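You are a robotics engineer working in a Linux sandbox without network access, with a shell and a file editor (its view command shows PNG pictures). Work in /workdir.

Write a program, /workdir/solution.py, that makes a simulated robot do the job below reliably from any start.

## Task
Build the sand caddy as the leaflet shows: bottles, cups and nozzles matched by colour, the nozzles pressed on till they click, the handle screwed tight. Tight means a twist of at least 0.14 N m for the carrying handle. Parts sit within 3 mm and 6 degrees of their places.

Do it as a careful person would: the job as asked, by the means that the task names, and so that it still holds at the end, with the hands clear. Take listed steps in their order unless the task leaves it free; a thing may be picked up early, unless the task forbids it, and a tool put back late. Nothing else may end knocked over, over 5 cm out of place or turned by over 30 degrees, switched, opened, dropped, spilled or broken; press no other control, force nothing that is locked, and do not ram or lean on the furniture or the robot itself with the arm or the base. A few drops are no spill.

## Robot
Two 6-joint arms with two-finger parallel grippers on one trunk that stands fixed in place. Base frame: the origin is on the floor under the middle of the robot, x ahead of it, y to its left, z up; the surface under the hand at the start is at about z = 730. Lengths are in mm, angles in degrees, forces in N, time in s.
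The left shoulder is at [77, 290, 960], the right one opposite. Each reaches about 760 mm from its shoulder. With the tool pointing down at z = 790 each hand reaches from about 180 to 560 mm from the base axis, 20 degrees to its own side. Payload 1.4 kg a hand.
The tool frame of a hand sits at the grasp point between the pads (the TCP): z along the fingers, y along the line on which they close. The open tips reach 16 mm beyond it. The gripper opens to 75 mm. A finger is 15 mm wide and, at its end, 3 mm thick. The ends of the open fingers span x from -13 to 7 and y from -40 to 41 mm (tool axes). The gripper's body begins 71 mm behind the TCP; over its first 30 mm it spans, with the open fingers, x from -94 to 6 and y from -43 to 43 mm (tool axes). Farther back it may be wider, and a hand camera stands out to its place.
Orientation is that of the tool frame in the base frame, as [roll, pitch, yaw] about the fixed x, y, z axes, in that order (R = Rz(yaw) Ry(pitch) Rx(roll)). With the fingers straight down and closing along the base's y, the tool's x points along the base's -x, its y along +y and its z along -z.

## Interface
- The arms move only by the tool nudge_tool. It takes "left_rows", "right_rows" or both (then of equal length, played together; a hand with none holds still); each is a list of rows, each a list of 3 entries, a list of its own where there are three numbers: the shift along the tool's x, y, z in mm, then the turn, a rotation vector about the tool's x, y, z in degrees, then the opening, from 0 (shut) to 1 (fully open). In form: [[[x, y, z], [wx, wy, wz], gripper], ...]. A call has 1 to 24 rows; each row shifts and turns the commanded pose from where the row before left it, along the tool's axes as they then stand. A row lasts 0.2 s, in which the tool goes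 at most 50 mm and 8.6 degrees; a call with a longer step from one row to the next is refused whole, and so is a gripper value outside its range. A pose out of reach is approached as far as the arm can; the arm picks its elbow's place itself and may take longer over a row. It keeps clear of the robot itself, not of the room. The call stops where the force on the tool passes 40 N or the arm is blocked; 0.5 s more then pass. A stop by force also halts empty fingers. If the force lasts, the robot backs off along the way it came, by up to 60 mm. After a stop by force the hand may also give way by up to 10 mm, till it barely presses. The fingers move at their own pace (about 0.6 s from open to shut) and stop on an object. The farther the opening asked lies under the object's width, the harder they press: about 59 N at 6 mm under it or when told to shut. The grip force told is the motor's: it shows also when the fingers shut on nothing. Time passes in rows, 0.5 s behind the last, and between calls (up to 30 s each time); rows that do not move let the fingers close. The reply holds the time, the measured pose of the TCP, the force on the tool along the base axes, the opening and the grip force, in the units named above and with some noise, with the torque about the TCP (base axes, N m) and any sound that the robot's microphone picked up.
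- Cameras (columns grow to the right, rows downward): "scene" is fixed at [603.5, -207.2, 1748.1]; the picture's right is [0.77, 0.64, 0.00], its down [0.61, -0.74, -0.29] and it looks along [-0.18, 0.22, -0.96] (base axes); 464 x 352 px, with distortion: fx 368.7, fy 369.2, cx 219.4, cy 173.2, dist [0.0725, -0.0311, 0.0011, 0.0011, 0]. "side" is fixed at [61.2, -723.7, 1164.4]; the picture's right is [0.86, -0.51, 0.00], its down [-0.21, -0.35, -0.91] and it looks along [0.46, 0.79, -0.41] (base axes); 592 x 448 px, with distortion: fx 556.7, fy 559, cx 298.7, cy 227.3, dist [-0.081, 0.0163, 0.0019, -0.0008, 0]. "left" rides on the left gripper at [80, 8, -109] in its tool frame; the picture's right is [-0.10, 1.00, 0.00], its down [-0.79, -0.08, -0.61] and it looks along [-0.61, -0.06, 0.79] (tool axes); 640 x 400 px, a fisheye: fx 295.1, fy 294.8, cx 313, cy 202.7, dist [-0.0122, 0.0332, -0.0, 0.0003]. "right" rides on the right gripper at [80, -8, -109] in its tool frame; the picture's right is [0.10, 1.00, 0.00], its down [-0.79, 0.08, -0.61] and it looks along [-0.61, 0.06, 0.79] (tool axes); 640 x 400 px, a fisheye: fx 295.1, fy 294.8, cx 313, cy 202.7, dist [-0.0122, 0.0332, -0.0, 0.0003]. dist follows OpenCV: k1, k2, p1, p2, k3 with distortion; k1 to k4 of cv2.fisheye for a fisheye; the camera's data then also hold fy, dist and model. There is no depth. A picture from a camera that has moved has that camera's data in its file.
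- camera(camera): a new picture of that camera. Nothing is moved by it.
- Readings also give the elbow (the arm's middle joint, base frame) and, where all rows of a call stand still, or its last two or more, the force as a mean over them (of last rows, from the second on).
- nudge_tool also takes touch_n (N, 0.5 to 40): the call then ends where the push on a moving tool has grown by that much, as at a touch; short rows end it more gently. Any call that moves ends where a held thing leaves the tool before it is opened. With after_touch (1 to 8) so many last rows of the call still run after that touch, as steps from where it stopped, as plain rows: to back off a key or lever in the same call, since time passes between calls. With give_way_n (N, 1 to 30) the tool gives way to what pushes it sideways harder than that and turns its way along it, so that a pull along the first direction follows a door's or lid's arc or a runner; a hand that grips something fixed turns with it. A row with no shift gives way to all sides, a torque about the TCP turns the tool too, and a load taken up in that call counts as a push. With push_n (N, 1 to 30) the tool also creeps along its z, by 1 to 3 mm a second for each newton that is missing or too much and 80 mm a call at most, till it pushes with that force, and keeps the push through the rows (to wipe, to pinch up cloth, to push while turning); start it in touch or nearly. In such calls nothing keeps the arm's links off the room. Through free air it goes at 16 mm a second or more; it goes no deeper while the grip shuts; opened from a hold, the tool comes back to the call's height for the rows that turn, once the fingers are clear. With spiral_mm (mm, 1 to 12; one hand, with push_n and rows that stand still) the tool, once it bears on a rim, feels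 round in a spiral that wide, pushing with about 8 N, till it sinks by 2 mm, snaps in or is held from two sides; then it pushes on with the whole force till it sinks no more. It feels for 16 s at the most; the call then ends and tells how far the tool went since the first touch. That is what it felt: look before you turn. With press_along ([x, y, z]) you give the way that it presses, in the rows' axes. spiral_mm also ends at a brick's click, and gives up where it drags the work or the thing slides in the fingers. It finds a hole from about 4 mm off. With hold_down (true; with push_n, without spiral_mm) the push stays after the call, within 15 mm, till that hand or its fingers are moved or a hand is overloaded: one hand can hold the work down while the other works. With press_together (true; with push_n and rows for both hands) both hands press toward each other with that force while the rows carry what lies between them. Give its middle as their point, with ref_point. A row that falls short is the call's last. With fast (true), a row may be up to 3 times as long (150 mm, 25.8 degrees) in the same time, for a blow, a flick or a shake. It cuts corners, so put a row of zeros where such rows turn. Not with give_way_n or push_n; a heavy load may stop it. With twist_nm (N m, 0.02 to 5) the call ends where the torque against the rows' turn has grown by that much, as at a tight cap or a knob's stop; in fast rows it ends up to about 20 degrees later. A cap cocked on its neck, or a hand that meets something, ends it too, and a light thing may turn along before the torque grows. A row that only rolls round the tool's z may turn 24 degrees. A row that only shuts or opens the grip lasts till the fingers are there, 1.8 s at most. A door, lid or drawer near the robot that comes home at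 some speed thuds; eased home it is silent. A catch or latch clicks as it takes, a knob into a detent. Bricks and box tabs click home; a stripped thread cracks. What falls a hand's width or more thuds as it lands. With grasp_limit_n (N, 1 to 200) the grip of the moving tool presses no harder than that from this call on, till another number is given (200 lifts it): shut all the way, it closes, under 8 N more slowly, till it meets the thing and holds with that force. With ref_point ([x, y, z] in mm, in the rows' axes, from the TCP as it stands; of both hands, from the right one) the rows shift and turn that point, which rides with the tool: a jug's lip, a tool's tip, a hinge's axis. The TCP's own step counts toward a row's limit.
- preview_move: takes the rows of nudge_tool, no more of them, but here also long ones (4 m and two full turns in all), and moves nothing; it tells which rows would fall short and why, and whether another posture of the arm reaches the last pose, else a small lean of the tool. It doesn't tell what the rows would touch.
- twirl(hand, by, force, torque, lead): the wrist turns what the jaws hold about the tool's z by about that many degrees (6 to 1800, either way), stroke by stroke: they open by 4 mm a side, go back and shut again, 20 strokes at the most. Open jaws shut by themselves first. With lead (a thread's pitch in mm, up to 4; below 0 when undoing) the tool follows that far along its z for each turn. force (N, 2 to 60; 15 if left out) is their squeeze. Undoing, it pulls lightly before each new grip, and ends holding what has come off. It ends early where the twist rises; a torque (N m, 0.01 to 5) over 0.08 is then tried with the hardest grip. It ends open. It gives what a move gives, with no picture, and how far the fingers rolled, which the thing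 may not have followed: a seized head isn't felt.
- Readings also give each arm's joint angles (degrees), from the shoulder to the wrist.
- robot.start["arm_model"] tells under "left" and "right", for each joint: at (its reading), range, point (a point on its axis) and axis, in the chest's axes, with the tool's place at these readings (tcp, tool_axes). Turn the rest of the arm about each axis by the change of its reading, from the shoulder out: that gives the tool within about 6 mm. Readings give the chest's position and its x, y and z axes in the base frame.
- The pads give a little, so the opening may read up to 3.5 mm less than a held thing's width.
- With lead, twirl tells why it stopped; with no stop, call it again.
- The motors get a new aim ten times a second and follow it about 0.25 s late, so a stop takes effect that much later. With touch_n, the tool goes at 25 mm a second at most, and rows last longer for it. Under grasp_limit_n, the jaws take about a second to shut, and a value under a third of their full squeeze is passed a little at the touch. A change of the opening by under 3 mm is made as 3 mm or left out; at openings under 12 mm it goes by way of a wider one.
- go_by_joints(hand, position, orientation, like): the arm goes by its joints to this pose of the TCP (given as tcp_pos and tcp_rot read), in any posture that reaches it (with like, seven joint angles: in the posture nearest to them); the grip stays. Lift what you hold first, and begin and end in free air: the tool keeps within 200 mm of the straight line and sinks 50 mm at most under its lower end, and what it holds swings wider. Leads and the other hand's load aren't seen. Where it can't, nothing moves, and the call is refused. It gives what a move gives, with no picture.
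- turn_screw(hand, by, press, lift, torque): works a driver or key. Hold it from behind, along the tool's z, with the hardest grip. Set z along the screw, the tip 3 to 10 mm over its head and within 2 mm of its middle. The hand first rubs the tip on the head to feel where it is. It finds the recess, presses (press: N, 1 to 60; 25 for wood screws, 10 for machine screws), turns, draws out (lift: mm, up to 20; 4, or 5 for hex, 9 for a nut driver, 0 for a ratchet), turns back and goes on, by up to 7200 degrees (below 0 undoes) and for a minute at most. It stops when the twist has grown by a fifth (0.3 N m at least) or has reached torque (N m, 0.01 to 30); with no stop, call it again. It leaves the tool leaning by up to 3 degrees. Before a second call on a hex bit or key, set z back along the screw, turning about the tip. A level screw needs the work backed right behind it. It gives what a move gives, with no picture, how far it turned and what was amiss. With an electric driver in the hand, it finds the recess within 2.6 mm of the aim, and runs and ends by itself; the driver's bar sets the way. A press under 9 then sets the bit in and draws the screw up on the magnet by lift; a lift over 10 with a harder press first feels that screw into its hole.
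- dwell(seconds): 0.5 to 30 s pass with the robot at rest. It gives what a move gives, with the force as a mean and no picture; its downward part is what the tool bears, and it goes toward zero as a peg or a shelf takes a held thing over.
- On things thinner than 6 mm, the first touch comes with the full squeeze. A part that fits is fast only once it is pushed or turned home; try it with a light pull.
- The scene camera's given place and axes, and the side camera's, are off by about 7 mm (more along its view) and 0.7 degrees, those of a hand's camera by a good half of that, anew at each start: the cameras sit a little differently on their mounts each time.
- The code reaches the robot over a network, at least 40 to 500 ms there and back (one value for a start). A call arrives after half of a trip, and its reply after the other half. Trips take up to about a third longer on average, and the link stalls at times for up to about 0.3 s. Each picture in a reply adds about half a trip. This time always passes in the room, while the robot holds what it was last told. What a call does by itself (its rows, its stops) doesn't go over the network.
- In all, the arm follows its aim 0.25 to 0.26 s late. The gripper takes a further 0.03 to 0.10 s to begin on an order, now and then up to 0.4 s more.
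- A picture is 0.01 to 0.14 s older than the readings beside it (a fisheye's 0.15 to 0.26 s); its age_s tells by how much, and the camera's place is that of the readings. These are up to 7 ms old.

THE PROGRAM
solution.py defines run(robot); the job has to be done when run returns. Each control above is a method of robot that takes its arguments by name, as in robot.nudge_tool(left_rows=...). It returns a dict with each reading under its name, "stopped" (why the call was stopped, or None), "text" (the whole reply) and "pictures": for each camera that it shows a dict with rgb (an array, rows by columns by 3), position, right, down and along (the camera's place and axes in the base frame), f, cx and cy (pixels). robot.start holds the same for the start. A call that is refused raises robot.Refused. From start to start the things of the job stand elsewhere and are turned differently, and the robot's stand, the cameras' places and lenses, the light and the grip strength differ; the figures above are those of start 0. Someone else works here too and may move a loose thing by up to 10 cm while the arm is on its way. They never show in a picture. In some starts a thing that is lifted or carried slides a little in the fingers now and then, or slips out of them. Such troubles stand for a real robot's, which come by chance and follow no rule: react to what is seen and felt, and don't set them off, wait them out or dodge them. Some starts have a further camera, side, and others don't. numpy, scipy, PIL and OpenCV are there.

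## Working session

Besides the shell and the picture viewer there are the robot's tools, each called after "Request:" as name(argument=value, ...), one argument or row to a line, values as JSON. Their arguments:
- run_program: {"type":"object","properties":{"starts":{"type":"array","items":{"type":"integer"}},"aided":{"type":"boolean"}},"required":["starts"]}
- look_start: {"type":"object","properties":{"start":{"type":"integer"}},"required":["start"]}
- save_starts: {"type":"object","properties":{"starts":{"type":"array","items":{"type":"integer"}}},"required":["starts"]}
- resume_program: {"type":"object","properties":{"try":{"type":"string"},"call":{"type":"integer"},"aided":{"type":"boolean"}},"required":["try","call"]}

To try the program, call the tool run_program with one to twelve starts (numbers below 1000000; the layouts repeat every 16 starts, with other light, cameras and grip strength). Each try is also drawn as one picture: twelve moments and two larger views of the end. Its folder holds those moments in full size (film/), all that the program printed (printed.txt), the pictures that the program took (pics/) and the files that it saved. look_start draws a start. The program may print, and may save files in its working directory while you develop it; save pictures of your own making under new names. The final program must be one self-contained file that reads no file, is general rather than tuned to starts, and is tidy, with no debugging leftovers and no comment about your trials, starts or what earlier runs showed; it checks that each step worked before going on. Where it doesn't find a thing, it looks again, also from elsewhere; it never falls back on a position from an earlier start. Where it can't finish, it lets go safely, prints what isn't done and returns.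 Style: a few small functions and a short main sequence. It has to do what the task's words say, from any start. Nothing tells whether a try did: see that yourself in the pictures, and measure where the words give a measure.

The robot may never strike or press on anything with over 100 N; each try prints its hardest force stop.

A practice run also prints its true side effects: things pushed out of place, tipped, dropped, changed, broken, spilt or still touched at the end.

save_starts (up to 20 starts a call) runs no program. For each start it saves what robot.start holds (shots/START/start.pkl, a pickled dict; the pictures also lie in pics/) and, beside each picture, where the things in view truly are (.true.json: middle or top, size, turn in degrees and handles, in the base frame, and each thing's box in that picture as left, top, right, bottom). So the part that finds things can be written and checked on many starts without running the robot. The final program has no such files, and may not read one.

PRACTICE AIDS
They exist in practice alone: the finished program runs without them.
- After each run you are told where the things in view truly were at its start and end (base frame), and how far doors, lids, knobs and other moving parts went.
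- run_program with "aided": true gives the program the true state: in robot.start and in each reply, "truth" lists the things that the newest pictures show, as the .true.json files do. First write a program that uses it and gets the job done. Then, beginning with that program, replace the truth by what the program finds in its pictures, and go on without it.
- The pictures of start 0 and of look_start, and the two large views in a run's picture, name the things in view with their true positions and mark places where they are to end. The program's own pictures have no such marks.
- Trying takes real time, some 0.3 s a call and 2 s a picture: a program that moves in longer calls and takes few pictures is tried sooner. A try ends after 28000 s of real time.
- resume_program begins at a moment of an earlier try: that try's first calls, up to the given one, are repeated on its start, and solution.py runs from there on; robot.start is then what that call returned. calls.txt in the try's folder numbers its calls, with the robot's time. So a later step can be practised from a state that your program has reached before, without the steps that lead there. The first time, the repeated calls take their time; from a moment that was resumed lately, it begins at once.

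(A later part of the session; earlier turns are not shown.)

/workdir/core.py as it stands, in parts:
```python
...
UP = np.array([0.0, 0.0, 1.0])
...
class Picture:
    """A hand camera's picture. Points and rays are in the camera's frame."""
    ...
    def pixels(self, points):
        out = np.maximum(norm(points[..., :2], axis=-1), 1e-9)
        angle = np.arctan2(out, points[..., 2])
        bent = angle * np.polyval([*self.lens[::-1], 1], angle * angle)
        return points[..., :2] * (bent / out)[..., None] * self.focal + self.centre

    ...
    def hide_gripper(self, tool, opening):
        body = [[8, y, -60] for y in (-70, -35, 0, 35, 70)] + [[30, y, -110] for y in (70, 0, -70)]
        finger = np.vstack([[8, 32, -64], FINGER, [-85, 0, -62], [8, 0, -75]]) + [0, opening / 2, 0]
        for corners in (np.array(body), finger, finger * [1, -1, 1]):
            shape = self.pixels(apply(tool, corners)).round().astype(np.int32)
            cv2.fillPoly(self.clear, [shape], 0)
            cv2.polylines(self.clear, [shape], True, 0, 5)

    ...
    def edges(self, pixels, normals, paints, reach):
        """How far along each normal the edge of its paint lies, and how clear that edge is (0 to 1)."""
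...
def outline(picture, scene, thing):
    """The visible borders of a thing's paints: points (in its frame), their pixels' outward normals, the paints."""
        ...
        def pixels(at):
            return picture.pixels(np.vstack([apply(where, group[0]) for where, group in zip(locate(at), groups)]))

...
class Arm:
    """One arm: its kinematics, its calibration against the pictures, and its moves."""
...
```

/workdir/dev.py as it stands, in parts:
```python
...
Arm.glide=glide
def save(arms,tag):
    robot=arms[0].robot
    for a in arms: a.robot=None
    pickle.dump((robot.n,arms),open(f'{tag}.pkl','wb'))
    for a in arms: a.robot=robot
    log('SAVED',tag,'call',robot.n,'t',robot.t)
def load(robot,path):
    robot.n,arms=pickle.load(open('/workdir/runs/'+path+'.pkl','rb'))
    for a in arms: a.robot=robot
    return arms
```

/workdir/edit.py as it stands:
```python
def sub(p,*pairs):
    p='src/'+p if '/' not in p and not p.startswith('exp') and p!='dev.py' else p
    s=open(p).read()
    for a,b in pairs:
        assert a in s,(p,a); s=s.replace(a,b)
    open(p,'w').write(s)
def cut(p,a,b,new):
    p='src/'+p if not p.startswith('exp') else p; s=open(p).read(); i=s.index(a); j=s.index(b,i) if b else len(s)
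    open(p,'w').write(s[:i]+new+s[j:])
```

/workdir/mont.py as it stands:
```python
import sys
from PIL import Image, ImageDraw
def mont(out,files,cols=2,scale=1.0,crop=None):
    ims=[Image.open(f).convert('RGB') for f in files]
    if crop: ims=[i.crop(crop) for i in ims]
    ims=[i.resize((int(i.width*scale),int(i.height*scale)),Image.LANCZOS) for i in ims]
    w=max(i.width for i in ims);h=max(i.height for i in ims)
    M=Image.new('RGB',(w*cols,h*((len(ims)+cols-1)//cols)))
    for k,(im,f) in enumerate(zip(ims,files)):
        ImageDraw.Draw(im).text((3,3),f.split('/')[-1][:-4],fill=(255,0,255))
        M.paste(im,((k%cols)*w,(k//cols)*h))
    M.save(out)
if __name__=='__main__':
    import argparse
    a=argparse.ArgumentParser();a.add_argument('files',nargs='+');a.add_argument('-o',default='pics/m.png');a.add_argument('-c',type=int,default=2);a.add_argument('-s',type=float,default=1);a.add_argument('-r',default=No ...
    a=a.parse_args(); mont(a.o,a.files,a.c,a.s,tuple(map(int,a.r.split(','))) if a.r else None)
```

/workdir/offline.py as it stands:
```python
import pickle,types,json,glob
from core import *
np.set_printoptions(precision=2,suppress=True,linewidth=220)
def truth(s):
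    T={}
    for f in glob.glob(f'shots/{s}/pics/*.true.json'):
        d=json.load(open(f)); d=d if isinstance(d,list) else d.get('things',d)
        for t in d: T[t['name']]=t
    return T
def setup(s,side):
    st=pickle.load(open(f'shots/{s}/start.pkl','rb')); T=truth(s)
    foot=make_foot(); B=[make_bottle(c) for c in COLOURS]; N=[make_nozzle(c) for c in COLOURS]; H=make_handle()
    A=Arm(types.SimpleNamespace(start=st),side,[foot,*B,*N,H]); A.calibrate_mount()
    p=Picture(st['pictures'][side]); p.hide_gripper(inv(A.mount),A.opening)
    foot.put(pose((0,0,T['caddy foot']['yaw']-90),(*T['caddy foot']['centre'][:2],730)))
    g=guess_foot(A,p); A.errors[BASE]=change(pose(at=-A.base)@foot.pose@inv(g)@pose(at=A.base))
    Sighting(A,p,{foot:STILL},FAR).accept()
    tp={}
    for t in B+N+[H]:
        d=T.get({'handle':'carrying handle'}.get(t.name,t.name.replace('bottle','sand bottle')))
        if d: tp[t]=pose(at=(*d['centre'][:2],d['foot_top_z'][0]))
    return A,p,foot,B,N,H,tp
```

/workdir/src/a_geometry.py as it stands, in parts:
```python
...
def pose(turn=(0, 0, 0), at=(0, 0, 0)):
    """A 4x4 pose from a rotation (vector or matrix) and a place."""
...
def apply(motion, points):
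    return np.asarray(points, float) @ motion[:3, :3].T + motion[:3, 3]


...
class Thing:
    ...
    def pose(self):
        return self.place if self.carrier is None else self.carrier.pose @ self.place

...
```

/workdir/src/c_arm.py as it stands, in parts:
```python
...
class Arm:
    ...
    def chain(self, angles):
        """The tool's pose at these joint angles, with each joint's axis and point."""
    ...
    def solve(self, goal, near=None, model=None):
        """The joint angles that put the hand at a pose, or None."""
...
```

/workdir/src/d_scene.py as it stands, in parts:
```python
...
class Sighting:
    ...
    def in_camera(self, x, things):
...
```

```bash
cd /workdir; cat runs/010_start0/dev.txt | grep -v -E "fit .*(nozzle|handle)" | cut -c1-220
```

```text
   glide call 3 t 3.5 to [ 300. -330.  970.] miss [-1.25  1.26  0.3 ] dq [ 0.41 -0.51  0.38 -0.09  0.3   0.34]
   glide call 4 t 6.0 to [406.02  46.82 960.  ] miss [-0.13 -0.75  0.1 ] dq [ 0.09  0.11 -0.2   0.09  0.04  0.21]
   fit 1 call 5 foot:0.95/400 moved [] pass [-0.01 -0.   -0.  ] 0.1s
   glide call 6 t 9.2 to [475.55  18.49 860.  ] miss [-0.13  1.92 -1.34] dq [-0.12 -0.43  1.08 -0.78  0.17 -0.08]
   fit 2 call 7 foot:0.97/573 moved [] pass [-0.05 -0.15 -0.09] 0.1s
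   glide call 8 t 12.1 to [496.08  35.52 820.  ] miss [-0.07  0.33 -2.02] dq [-0.08  0.19  0.17 -0.31 -0.17 -0.02]
   fit 3 call 9 foot:0.91/640 moved [] pass [ 0.04  0.18 -0.07] 0.1s
   glide call 10 t 15.0 to [501.69  61.59 860.  ] miss [0.   0.42 0.35] dq [-0.09 -0.03 -0.04  0.1  -0.13  0.03]
   fit 4 call 11 foot:0.95/573 moved [] pass [-0.19  0.04  0.09] 0.1s
errors [19.59 -8.69 -0.93  0.17 -0.25 -0.64  0.    0.05  0.51  1.61 -0.09  1.17 -0.07  0.03  0.03  0.32  0.13 -0.1  -0.07  0.14 -0.04 -0.19  0.04  0.09  0.01 -0.02 -0.02]
   glide call 12 t 17.8 to [516.75  22.98 790.59] miss [ 1.24 -0.48 -0.72] dq [-0.01  0.51 -0.81  0.35  0.08  0.15]
   fit 5 call 13 foot:0.94/673 moved [ 0.11 -0.1  -0.07] pass [0.02 0.02 0.06] 0.1s
   glide call 14 t 19.6 to [516.71  22.84 760.59] miss [ 0.01 -0.49  0.59] dq [ 0.06  0.12 -0.38  0.34  0.07  0.1 ]
gripped call 15 t=20.8 left at [516.53  22.41 760.78] head -31.1 tilt 14.9 lead [ 0.26  0.67  0.91 -0.74  0.31 -0.03] F [-1.9  1.8  2.7] T [-0.09  0.03  0.05] open 21.4 58.9
drag call 16 t=22.4 left at [507.66  21.39 761.63] head -28.8 tilt 24.7 lead [ 2.59 -0.58  1.73  9.31 -2.22  1.05] F [12.  -0.7 -3.3] T [-0.3   0.2  -0.01] open 21.4 58.9
drag call 17 t=24.0 left at [455.33  19.04 762.89] head -31.0 tilt 17.0 lead [ 2.   -0.45  1.56 11.09 -4.57  0.99] F [11.9 -2.1 -3.6] T [ 0.   -0.02  0.05] open 21.4 58.7
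drag call 18 t=25.6 left at [393.92  22.84 762.66] head -31.6 tilt 14.2 lead [ 1.56 -0.58  2.04  9.76 -5.8   1.35] F [10.3 -2.1 -3.5] T [ 0.1  -0.14  0.01] open 21.4 58.4
drag call 19 t=27.1 left at [334.66  26.23 762.56] head -31.9 tilt 14.6 lead [ 1.69 -0.4   2.15  8.97 -6.27  2.42] F [ 9.7 -1.1 -1.6] T [ 0.1  -0.22 -0.07] open 21.4 59.3
drag call 20 t=28.7 left at [318.72  24.45 762.56] head -29.8 tilt 15.8 lead [ 2.21 -0.22  2.33  9.14 -7.47  1.85] F [10.7  0.2 -1.8] T [-0.03 -0.22  0.  ] open 21.4 58.5
relaxed call 21 t=29.5 left at [321.94  24.38 762.66] head -29.5 tilt 16.7 lead [ 0.32  0.03 -0.11  0.69 -0.77  0.17] F [-0.3  0.3 -1. ] T [-0.26  0.02  0.09] open 21.4 59.0
   glide call 23 t 32.1 to [321.88  24.45 822.86] miss [ 0.44 -0.98  0.66] dq [ 0.05  0.01 -0.18  0.03  0.01  0.05]
   glide call 24 t 33.9 to [294.62  55.05 860.  ] miss [-1.4  -0.44 -1.1 ] dq [ 0.19  0.05  0.21 -0.18 -0.07  0.1 ]
   fit 6 call 25 foot:0.96/556 moved [-0.34  0.02 -0.38] pass [0.03 0.   0.1 ] 0.1s
[328.5  25.  730. ] ([322.0, 38.0, 747.0], 27.0, 0, [730.0, 764.0])
   glide call 26 t 36.4 to [298.64  33.4  820.  ] miss [-0.49  1.93 -3.58] dq [-0.16  0.37  0.41 -0.44 -0.02 -0.03]
   fit 7 call 27 foot:0.93/542 moved [-0.42 -0.43 -0.08] pass [-0.16 -0.   -0.68] 0.1s
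   glide call 28 t 40.2 to [300. 330. 970.] miss [-2.65 -0.06 -2.85] dq [ 0.03 -0.4   0.98 -0.4   0.18  0.  ]
   glide call 29 t 43.0 to [277.53 -36.   960.  ] miss [-0.47  0.14 -0.6 ] dq [ 0.15 -0.04  0.18 -0.15  0.09 -0.25]
   fit 8 call 30 foot:0.99/412 moved [] pass [-0.01  0.02 -0.  ] 0.1s
   glide call 31 t 46.2 to [324.5  -18.62 860.  ] miss [-1.35 -2.3  -0.89] dq [-0.12 -0.29  0.63 -0.14 -0.1  -0.05]
   fit 9 call 32 foot:0.96/555 moved [] pass [-0.04 -0.06 -0.01] 0.1s
   glide call 33 t 49.1 to [310.58   4.14 820.  ] miss [-2.55 -1.1  -1.5 ] dq [ 0.38 -0.08  0.44 -0.08  0.52  0.34]
   fit 10 call 34 foot:0.94/607 moved [] pass [0.05 0.41 0.04] 0.1s
   glide call 35 t 51.9 to [285.58  13.43 860.  ] miss [-0.89 -0.12  0.18] dq [ 0.18  0.27 -0.48  0.72  0.25  0.3 ]
   fit 11 call 36 foot:0.97/554 moved [] pass [-0.    0.19 -0.04] 0.1s
errors [  9.85 -10.84  -1.16  -0.18  -0.11   0.24   0.     0.13  -0.19   2.25   3.46   2.09  -0.09  -0.01   0.09   0.7    0.05  -0.16  -0.16   0.     0.03  -0.     0.19  -0.04  -0.    -0.06   0.  ]
   glide call 37 t 55.8 to [ 461.57 -308.39  955.  ] miss [ 1.98 -0.72 -1.42] dq [-0.05  0.64 -0.68  0.15  0.17  0.16]
   glide call 39 t 59.0 to [ 300. -330.  970.] miss [-0.15 -0.53  1.89] dq [-0.09 -0.08 -0.36  0.39  0.04 -0.09]
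   glide call 40 t 61.2 to [461.57 308.34 955.  ] miss [ 0.04 -1.44  0.45] dq [ 0.15 -0.35  0.4  -0.37 -0.18 -0.13]
   fit 21 call 41 red bottle:0.23/62 moved [ 1.58  1.   -0.05] pass [ 0. -0. -0.] 0.1s
   fit 22 call 41 red bottle:0.61/62 moved [-4.75  3.39 -0.37] pass [-0.01 -0.01 -0.01] 0.1s
   fit 23 call 41 red bottle:0.13/30 moved [ 4.25  8.12 -0.  ] pass [ 0.   -0.01 -0.  ] 0.1s
   fit 24 call 41 yellow bottle:0.23/64 moved [ 1.45  2.42 -0.07] pass [ 0. -0. -0.] 0.1s
   fit 25 call 41 yellow bottle:0.60/62 moved [-2.98 -2.32 -0.56] pass [-0.01  0.   -0.02] 0.1s
   fit 26 call 41 yellow bottle:0.09/43 moved [ 4.89  8.23 -0.  ] pass [ 0.01 -0.01 -0.  ] 0.1s
   fit 27 call 41 green bottle:0.22/60 moved [ 2.62  1.89 -0.02] pass [ 0. -0. -0.] 0.1s
   fit 28 call 41 green bottle:0.58/64 moved [-2.43 -0.19 -0.51] pass [-0.    0.   -0.02] 0.1s
   fit 29 call 41 purple bottle:0.45/60 moved [16.35 -6.75  0.45] pass [0.02 0.01 0.02] 0.1s
SAVED ready call 41 t 61.2
   !! 42 preview_move None ['every row is in reach']
   glide call 43 t 64.3 to [478.2  262.52 842.45] miss [-2.97 -1.17 -1.42] dq [ 0.22 -0.01  0.35  0.2   0.14  0.37]
   fit 30 call 44 purple bottle:0.55/100 moved [-0.08 -1.    0.01] pass [0.   0.06 0.01] 0.1s
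   glide call 45 t 66.4 to [478.12 261.52 791.46] miss [-3.21 -0.04 -0.72] dq [ 0.06 -0.16  0.46  0.15  0.11  0.21]
   glide call 46 t 67.4 to [478.12 261.52 791.46] miss [-2.38 -0.03 -1.83] dq [ 0.06  0.04  0.4  -0.1   0.11  0.12]
   glide call 47 t 68.3 to [478.12 261.52 791.46] miss [ 1.15 -0.16 -0.33] dq [ 0.06  0.06 -0.   -0.31  0.11 -0.04]
took purple bottle call 48 t=70.0 left at [479.35 261.18 791.23] head -5.2 tilt 12.2 lead [-0.07  0.71 -0.59 -0.11 -0.16 -0.31] F [-1.7 -0.7  0. ] T [-0.01 -0.03  0.  ] open 32.3 59.3
   in hand [  13.48    0.     56.19   -0.01 -167.75   -0.09]
   !! 49 preview_move None ['every row is in reach']
   glide call 50 t 73.3 to [288.34 -14.76 831.17] miss [-5.37  0.18 -2.2 ] dq [ 0.54 -0.13  0.75 -0.31 -0.16  0.55]
   fit 31 call 51 purple bottle:0.44/79 foot:0.93/560 moved [ 0.04  0.13  0.01  0.08 -0.07  0.77  0.01  0.14] pass [0.11 0.02 0.27] 0.1s
   in hand [  13.39    0.18   56.2     0.   -167.83    0.02]
hover off [-6.27  1.64 26.63] lean 0.4 F [-1.5  1.7 -0.6] lead [-0.27  0.93 -1.4   0.77  0.18 -0.17]
SAVED hover_purple call 51 t 73.3
   glide call 52 t 75.0 to [288.69 -15.6  823.16] miss [-3.38  0.12 -1.56] dq [ 0.39  0.35 -0.17  0.53  0.02  0.37]
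   glide call 53 t 76.0 to [288.69 -15.6  822.16] miss [ 1.05 -2.09 -0.13] dq [ 0.07  0.14 -0.17 -0.36  0.05  0.05]
   glide call 54 t 77.0 to [288.69 -15.6  822.16] miss [-0.88  1.29 -2.31] dq [ 0.03  0.12  0.41 -0.32  0.06  0.05]
   glide call 55 t 77.9 to [288.69 -15.6  822.16] miss [-0.94  2.34 -1.07] dq [-0.06  0.05  0.18  0.27  0.06  0.05]
   glide call 56 t 78.9 to [288.69 -15.6  822.16] miss [-0.06  1.29 -0.6 ] dq [-0.06  0.1  -0.01  0.22  0.06 -0.13]
near off [-0.16  1.6  19.81] lean 0.3 F [-0.6  0.  -1.4] lead [-0.25 -0.57 -0.63 -0.28 -0.17 -0.43]
   glide call 57 t 80.5 to [288.69 -15.6  813.16] miss [ 1.65 -1.18  6.57] dq [-0.07 -0.76 -0.51  0.78  0.06 -0.14]
down off [ 2.   -1.54 17.97] lean 0.5 F [-0.6 -0.1  5.6] lead [-0.18  1.18  0.76 -1.27 -0.19 -0.19]
   fit 32 call 58 purple bottle:0.60/75 foot:0.91/567 moved [-0.26  0.24  0.35  0.17 -0.09 -0.11 -0.22  0.05] pass [-0.03  0.02 -0.1 ] 0.1s
looked off [ 2.5  -1.25 18.77] lean 0.7 F [-0.6 -0.1  5.6] lead [-0.18  1.18  0.76 -1.27 -0.19 -0.19]
   glide call 59 t 81.7 to [288.49 -15.97 822.81] miss [ 1.62 -0.47 -2.14] dq [-0.03  0.37 -0.02 -0.48  0.25 -0.15]
   glide call 60 t 82.7 to [288.49 -15.97 821.81] miss [-0.12  0.2  -1.09] dq [-0.04  0.21 -0.04  0.   -0.11 -0.15]
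near off [-0.27  0.3  19.31] lean 0.2 F [ 0.5 -0.1 -1.4] lead [-0.02 -0.13  0.18  0.67 -0.37  0.23]
   glide call 61 t 84.2 to [288.49 -15.97 812.81] miss [-0.93  1.21 -2.31] dq [-0.04  0.11  0.44 -0.39 -0.11  0.07]
down off [-1.13  1.27  9.09] lean 0.2 F [ 0.3 -1.3 -0.3] lead [-0.1   0.39  0.07 -0.02 -0.27  0.18]
   glide call 62 t 85.8 to [288.49 -15.97 799.41] miss [-0.99  0.9   3.25] dq [-0.02 -0.51 -0.05  0.72 -0.09  0.15]
seated off [-1.18  0.96  1.25] lean 0.2 F [-0.2  0.3  4.5] lead [-0.11  1.27  0.46 -1.2  -0.07 -0.03]
   glide call 64 t 88.8 to [287.53 -15.1  858.14] miss [-0.12 -0.48  1.05] dq [ 0.05 -0.26  0.12 -0.15  0.01  0.05]
   fit 33 call 65 purple bottle:0.31/42 foot:0.89/464 moved [-0.41 -0.4  -0.91  0.79 -0.75  0.41 -0.7  -0.07] pass [0.1  0.09 0.35] 0.1s
placed [ 0. -0.  0.  0.  0.  0.] ([281.0, -1.0, 782.0], -114.0, 0, [744.0, 821.0]) ([322.0, 38.0, 747.0], 27.0, 0, [730.0, 764.0])
   !! 66 preview_move None ['every row is in reach']
   glide call 67 t 92.3 to [561.4  212.84 841.63] miss [-2.85  2.43 -3.94] dq [-0.27 -0.4   1.63 -0.92 -0.1   0.02]
   fit 34 call 68 red bottle:0.50/102 moved [ 0.95 -2.78  0.04] pass [0.06 0.16 0.01] 0.1s
   glide call 69 t 94.2 to [562.35 210.06 790.67] miss [-1.9   1.38 -0.55] dq [-0.19 -0.48  1.05 -0.53 -0.17  0.12]
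took red bottle call 70 t=95.9 left at [560.13 211.29 789.44] head -9.6 tilt 11.8 lead [ 0.12  1.09 -0.19 -0.18  0.25  0.23] F [0.9 0.3 3.2] T [-0.03  0.    0.02] open 32.7 58.9
   in hand [   9.24    0.     56.07   -0.01 -168.23   -0.06]
   !! 71 preview_move None ['every row is in reach']
   glide call 72 t 99.0 to [350.6  -24.69 830.17] miss [-3.23 -0.44 -3.36] dq [ 0.3   0.07  0.71 -0.62 -0.15  0.17]
   fit 35 call 73 red bottle:0.55/76 foot:0.76/356 moved [ 0.44  0.17  0.15  0.32  0.18 -0.32  1.9   0.07] pass [ 0.1  -0.21  0.39] 0.1s
   in hand [   8.89    0.38   55.99    0.04 -168.05    0.41]
hover off [-4.96 -1.99 25.71] lean 0.3 F [-0.6  0.9 -1.1] lead [-0.03  0.11 -1.11  0.61  0.43  0.19]
SAVED hover_red call 73 t 99.0
   glide call 74 t 100.4 to [351.85 -23.21 822.02] miss [ 1.1  -2.36  2.43] dq [ 0.11 -0.14 -0.36 -0.01  0.12  0.3 ]
   glide call 75 t 101.4 to [351.85 -23.21 821.02] miss [-1.63  1.28 -2.2 ] dq [ 0.11  0.05  0.46 -0.21  0.12 -0.08]
   glide call 76 t 102.4 to [351.85 -23.21 821.02] miss [-1.57  1.33 -2.29] dq [ 0.1   0.06  0.47 -0.23  0.12 -0.1 ]
   glide call 77 t 103.3 to [351.85 -23.21 821.02] miss [-0.25  1.42 -1.61] dq [-0.12  0.07  0.28 -0.15 -0.06 -0.1 ]
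   glide call 78 t 104.3 to [351.85 -23.21 821.02] miss [ 0.79  0.22 -0.25] dq [-0.12  0.1  -0.1   0.   -0.06 -0.1 ]
near off [ 0.77  0.2  20.15] lean 0.0 F [-0.9  0.2 -1.1] lead [-0.07  0.07 -0.77  0.48 -0.15  0.14]
   glide call 79 t 105.9 to [351.85 -23.21 812.02] miss [-0.45  0.92 -0.51] dq [-0.12 -0.23  0.53 -0.4  -0.2   0.06]
down off [-0.53  0.71 10.9 ] lean 0.2 F [-0.5  0.  -0.2] lead [-0.07  0.79 -0.27 -0.01  0.12  0.07]
   glide call 80 t 107.5 to [351.85 -23.21 798.62] miss [-0.87  0.31  0.99] dq [-0.01 -0.27  0.21  0.04 -0.17  0.05]
seated off [-1.    0.18 -1.01] lean 0.2 F [0.9 0.1 2.9] lead [-0.03  1.07  0.01 -0.52  0.25  0.01]
   glide call 82 t 110.5 to [351.   -22.94 855.  ] miss [-0.45  0.25  0.64] dq [ 0.05 -0.31  0.35 -0.22  0.07  0.03]
   fit 36 call 83 red bottle:0.51/47 foot:0.79/268 moved [-0.61  0.69 -0.85 -0.14 -0.7   0.75 -1.6  -0.34] pass [0.1  0.2  0.34] 0.1s
placed [-0.14  0.6  -0.84 -0.14 -0.7  -0.  ] ([347.0, -11.0, 782.0], -179.0, 0, [744.0, 821.0]) ([322.0, 38.0, 747.0], 27.0, 0, [730.0, 764.0])
   glide call 84 t 114.2 to [461.57 308.34 955.  ] miss [-0.81  0.79  1.73] dq [-0.07 -0.29  0.05  0.14  0.11 -0.05]
   fit 37 call 85 yellow bottle:0.60/62 moved [-0.34 -0.48 -0.04] pass [-0.02  0.03 -0.02] 0.1s
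   fit 38 call 85 green bottle:0.61/62 moved [ 0.06 -0.24 -0.02] pass [ 0.    0.02 -0.02] 0.1s
   glide call 86 t 116.7 to [252.03 321.29 955.  ] miss [-0.64  0.74  0.24] dq [ 0.   -0.24  0.11  0.01  0.28 -0.02]
   fit 39 call 87 yellow bottle:0.66/56 moved [-0.17  0.01 -0.04] pass [-0.01 -0.   -0.03] 0.1s
   fit 40 call 87 green bottle:0.73/56 moved [-0.19 -0.17 -0.06] pass [-0.01  0.01 -0.04] 0.1s
   fit 41 call 87 blue bottle:0.17/64 moved [ 9.36 -3.69  0.1 ] pass [0.01 0.01 0.  ] 0.1s
   glide call 88 t 119.4 to [446.41 157.19 955.  ] miss [ 0.64  0.99 -0.46] dq [-0.1  -0.04  0.16 -0.21  0.11 -0.16]
   fit 42 call 89 yellow bottle:0.70/54 moved [1.28 0.03 0.03] pass [ 0.05 -0.03  0.02] 0.1s
   fit 43 call 89 green bottle:0.63/60 moved [ 1.1  -0.44  0.  ] pass [ 0.05  0.   -0.  ] 0.1s
   glide call 90 t 122.3 to [446.96 451.38 955.  ] miss [ 0.81  2.51 -0.07] dq [-0.28  0.09 -0.16 -0.26 -0.09 -0.39]
   fit 44 call 91 yellow bottle:0.55/62 moved [-0.12  0.14 -0.  ] pass [-0.   -0.01 -0.  ] 0.1s
   fit 45 call 91 green bottle:0.65/60 moved [-0.07  0.52 -0.02] pass [ 0.   -0.03 -0.01] 0.1s
   glide call 92 t 125.4 to [266.97 146.7  955.  ] miss [-2.7  -0.35 -0.27] dq [ 0.09 -0.68  0.68 -0.28 -0.52  0.07]
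   fit 46 call 93 yellow bottle:0.72/58 moved [0.9  1.31 0.11] pass [ 0.   -0.1   0.07] 0.1s
   fit 47 call 93 green bottle:0.71/58 moved [1.1  0.78 0.07] pass [ 0.02 -0.08  0.04] 0.1s
```

```bash
cd /workdir && wc -l src/*.py; python3 mont.py runs/010_start0/fit/{030,031,033,035,036,041}.jpg -c 2 -s 0.75 -o pics/m.png
```

```text
  174 src/a_geometry.py
  199 src/b_vision.py
  198 src/c_arm.py
  146 src/d_scene.py
  102 src/e_handling.py
  819 total
```

View /workdir/pics/m.png

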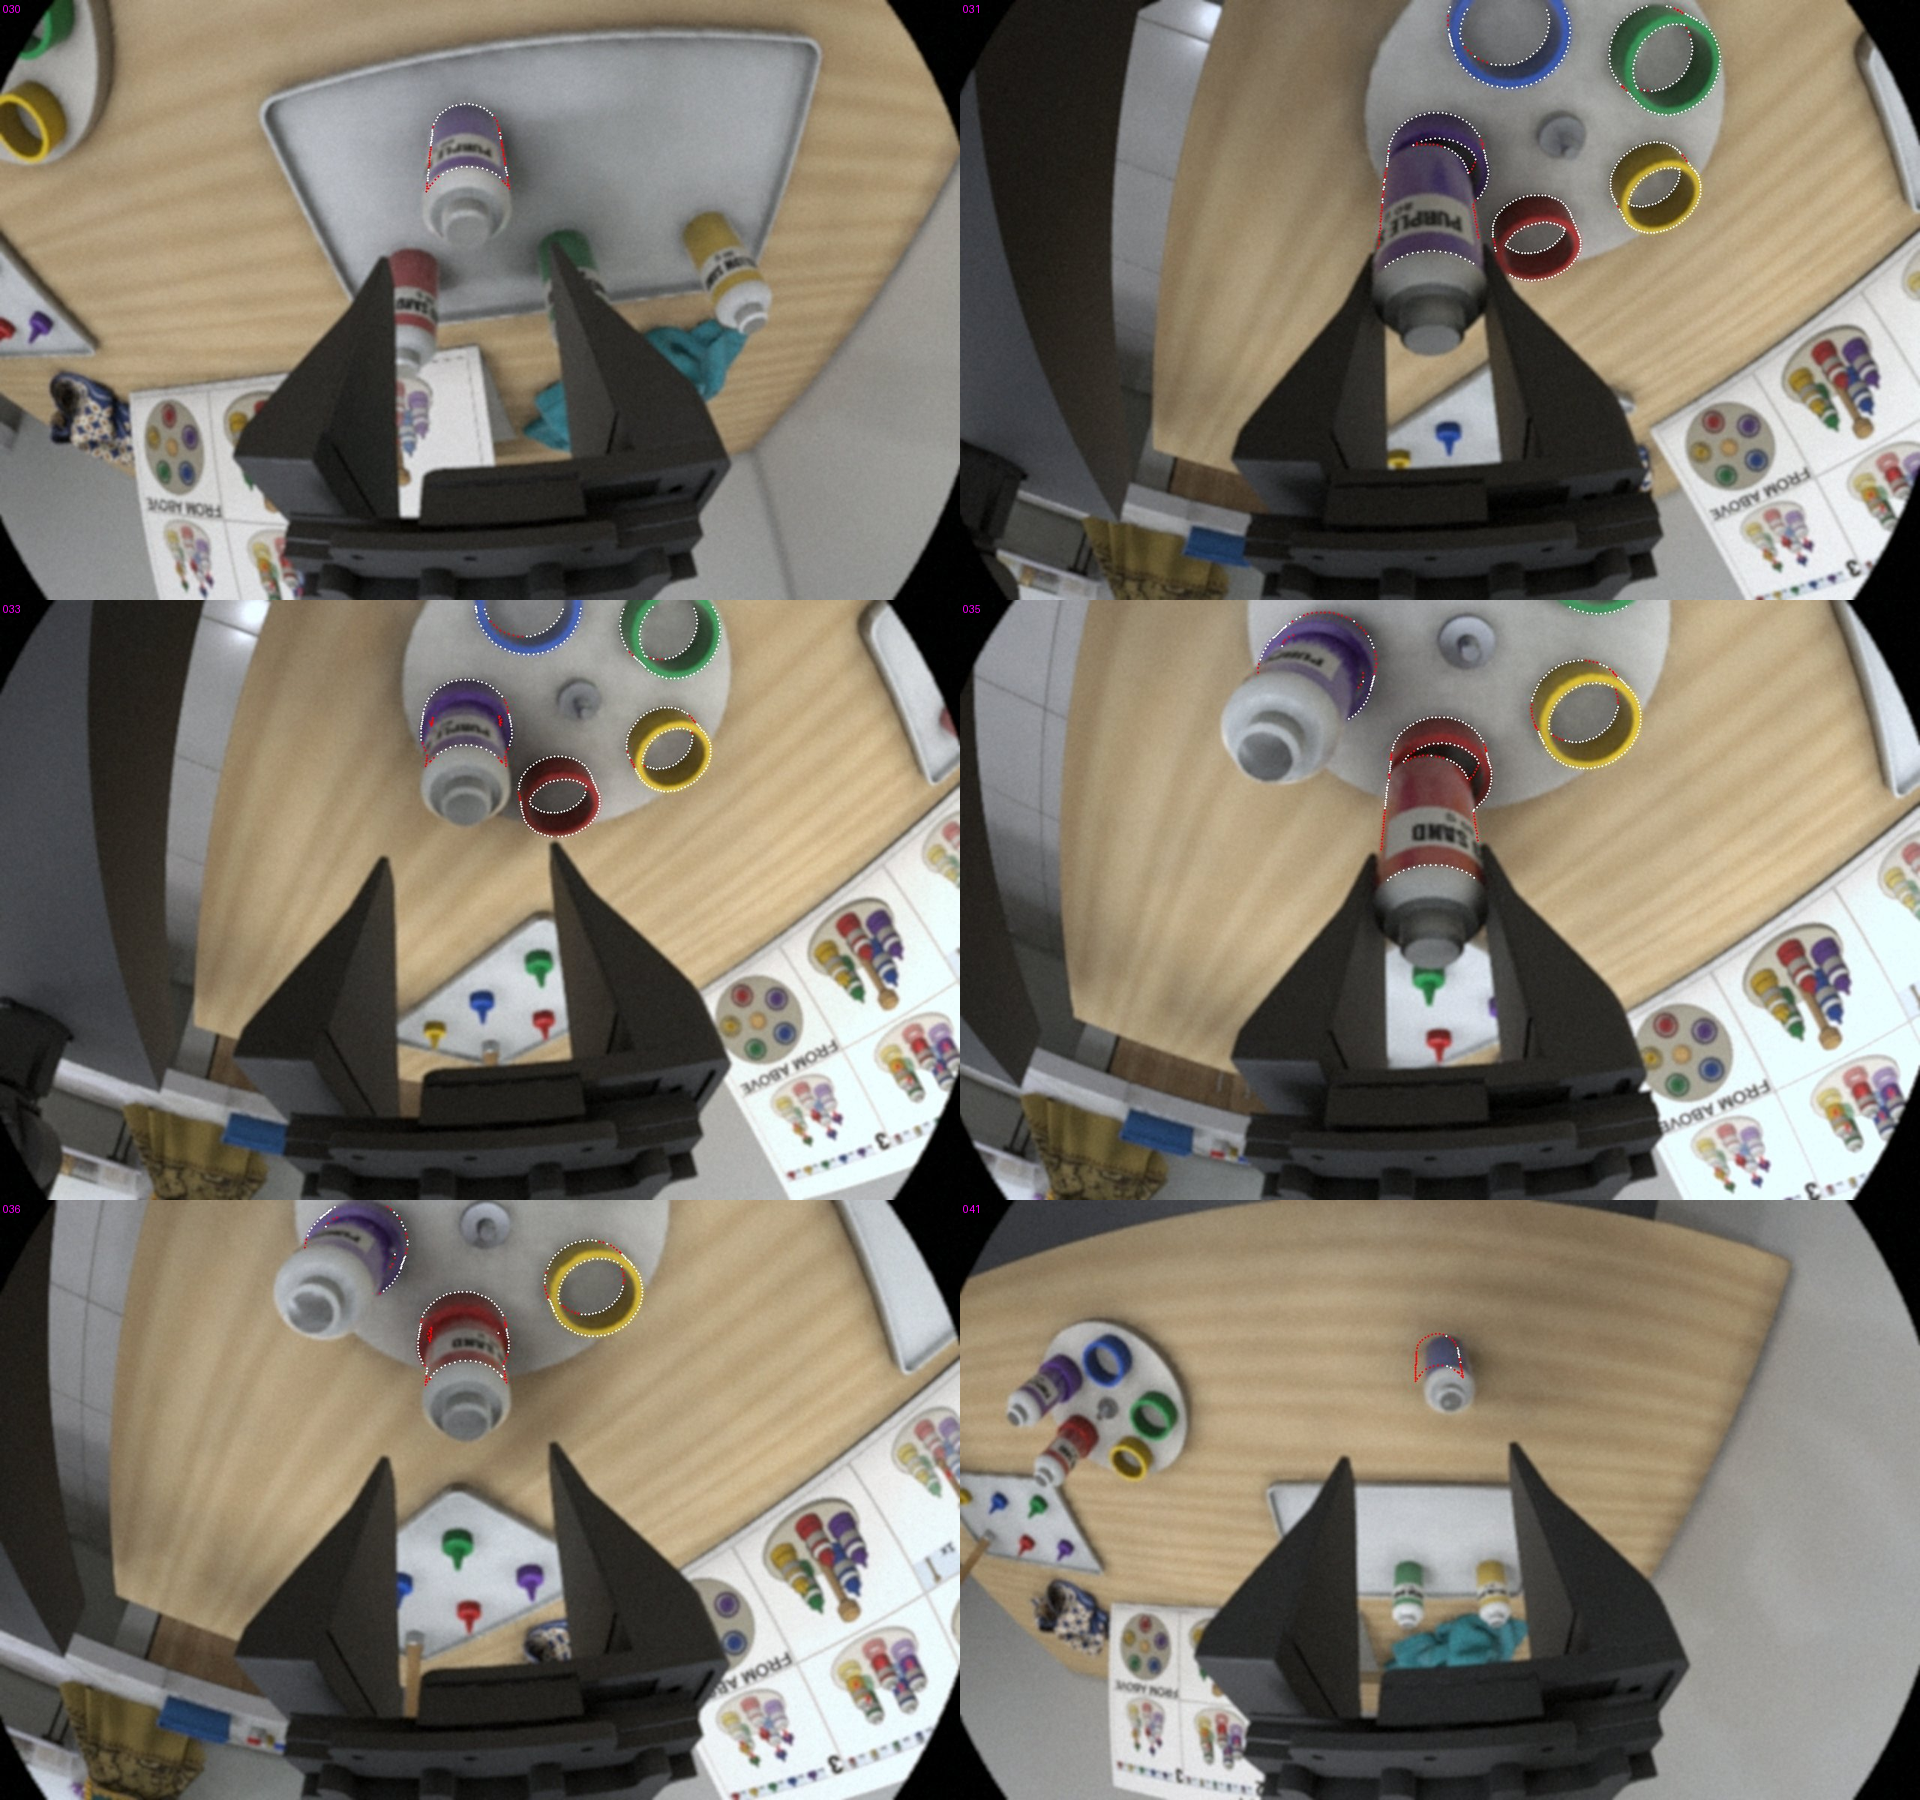

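```bash
cd /workdir && cat runs/010_start0/pics/087_left.json | head -c 600; cat >> offline.py <<'E'
def from_run(run,ckpt,call,side,opening=52):
    n,arms=pickle.load(open(f'runs/{run}/{ckpt}.pkl','rb')); A=arms[side=='right']
    st=pickle.load(open('shots/0/start.pkl','rb')); A0=Arm(types.SimpleNamespace(start=st),side,[])
    d=json.load(open(f'runs/{run}/pics/{call:03d}_{side}.json')); d['rgb']=cv2.imread(f'runs/{run}/pics/{call:03d}_{side}.png')[...,::-1]
    cam=pose(Rotation.from_matrix(np.transpose([d['right'],d['down'],d['along']])).as_matrix(),d['position'])
    A.links=A.motors=A.solve(cam@inv(A0.mount),None,lambda a:A.chain(a)[0]); A.opening=opening
    p=Picture(d); p.hide_gripper(inv(A.mount),opening); return A,p
def draw(S,picture,things,size=None):
    im=cv2.resize(np.clip(picture.rgb,0,255).astype(np.uint8)[...,::-1],None,fx=3,fy=3,interpolation=cv2.INTER_CUBIC)
    scene=dict(zip(S.things,S.in_camera(S.x,S.things)))
    for t in things:
        p,n,pa=outline(picture,scene,t)
        if not len(p): continue
        uv=picture.pixels(apply(scene[t],p)); off,w=picture.edges(uv,n,pa,2)
        for u,o,ww in zip(uv,off,w): cv2.circle(im,tuple(((u+.5)*3-.5).round().astype(int).tolist()),1,(255,255,255) if ww>0 and abs(o)<1.1 else (0,0,255),-1)
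    if size:
        u=picture.pixels(apply(scene[things[0]],UP*things[0].height/2))*3; im=cv2.getRectSubPix(im,(size,size),tuple(u.tolist()))
        cv2.putText(im,f'{S.match[things[0]]:.2f}',(3,18),0,.6,(255,0,255),2)
    return im
E
python3 - <<'E'
from edit import *
sub('dev.py',('def save(arms,tag):','''_picture=Arm.picture
def picture(self):
    p=_picture(self); robot=self.robot; os.makedirs('obs',exist_ok=True); others=[t.carrier for t in self.things if isinstance(t.carrier,Arm)]
    for a in [self,*others]: a.robot=None
    reply,self.reply=self.reply,None
    pickle.dump((self,{k:v for k,v in robot.pic[self.side].items() if k!='rgb'},dict(robot.truth)),open(f'obs/{robot.n:03d}.pkl','wb'))
    self.reply=reply
    for a in [self,*others]: a.robot=robot
    return p
Arm.picture=picture
def save(arms,tag):'''))
E
python3 - <<'E'
import cv2,numpy as np
ims=[]
for f,c in(('010_start0/pics/087_left',(322,112)),('010_start0/pics/093_left',(500,112)),('008_start0/pics/038_left',(326,155)),('010_start0/pics/044_left',(311,115)),('010_start0/pics/073_left',(313,160))):
    im=cv2.imread(f'runs/{f}.png'); ims.append(cv2.resize(cv2.getRectSubPix(im,(100,130),c),None,fx=4,fy=4,interpolation=cv2.INTER_CUBIC))
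cv2.imwrite('pics/m.png',np.hstack(ims))
E
```

```text
cat: runs/010_start0/pics/087_left.json: No such file or directory
[ WARN:0@0.007] global loadsave.cpp:275 findDecoder imread_('runs/010_start0/pics/087_left.png'): can't open/read file: check file path/integrity
bash:  2242 Segmentation fault         python3 - <<'E'
import cv2,numpy as np
ims=[]
for f,c in(('010_start0/pics/087_left',(322,112)),('010_start0/pics/093_left',(500,112)),('008_start0/pics/038_left',(326,155)),('010_start0/pics/044_left',(311,115)),('010_start0/pics/073_left',(313,160))):
    im=cv2.imread(f'runs/{f}.png'); ims.append(cv2.resize(cv2.getRectSubPix(im,(100,130),c),None,fx=4,fy=4,interpolation=cv2.INTER_CUBIC))
cv2.imwrite('pics/m.png',np.hstack(ims))
E
```

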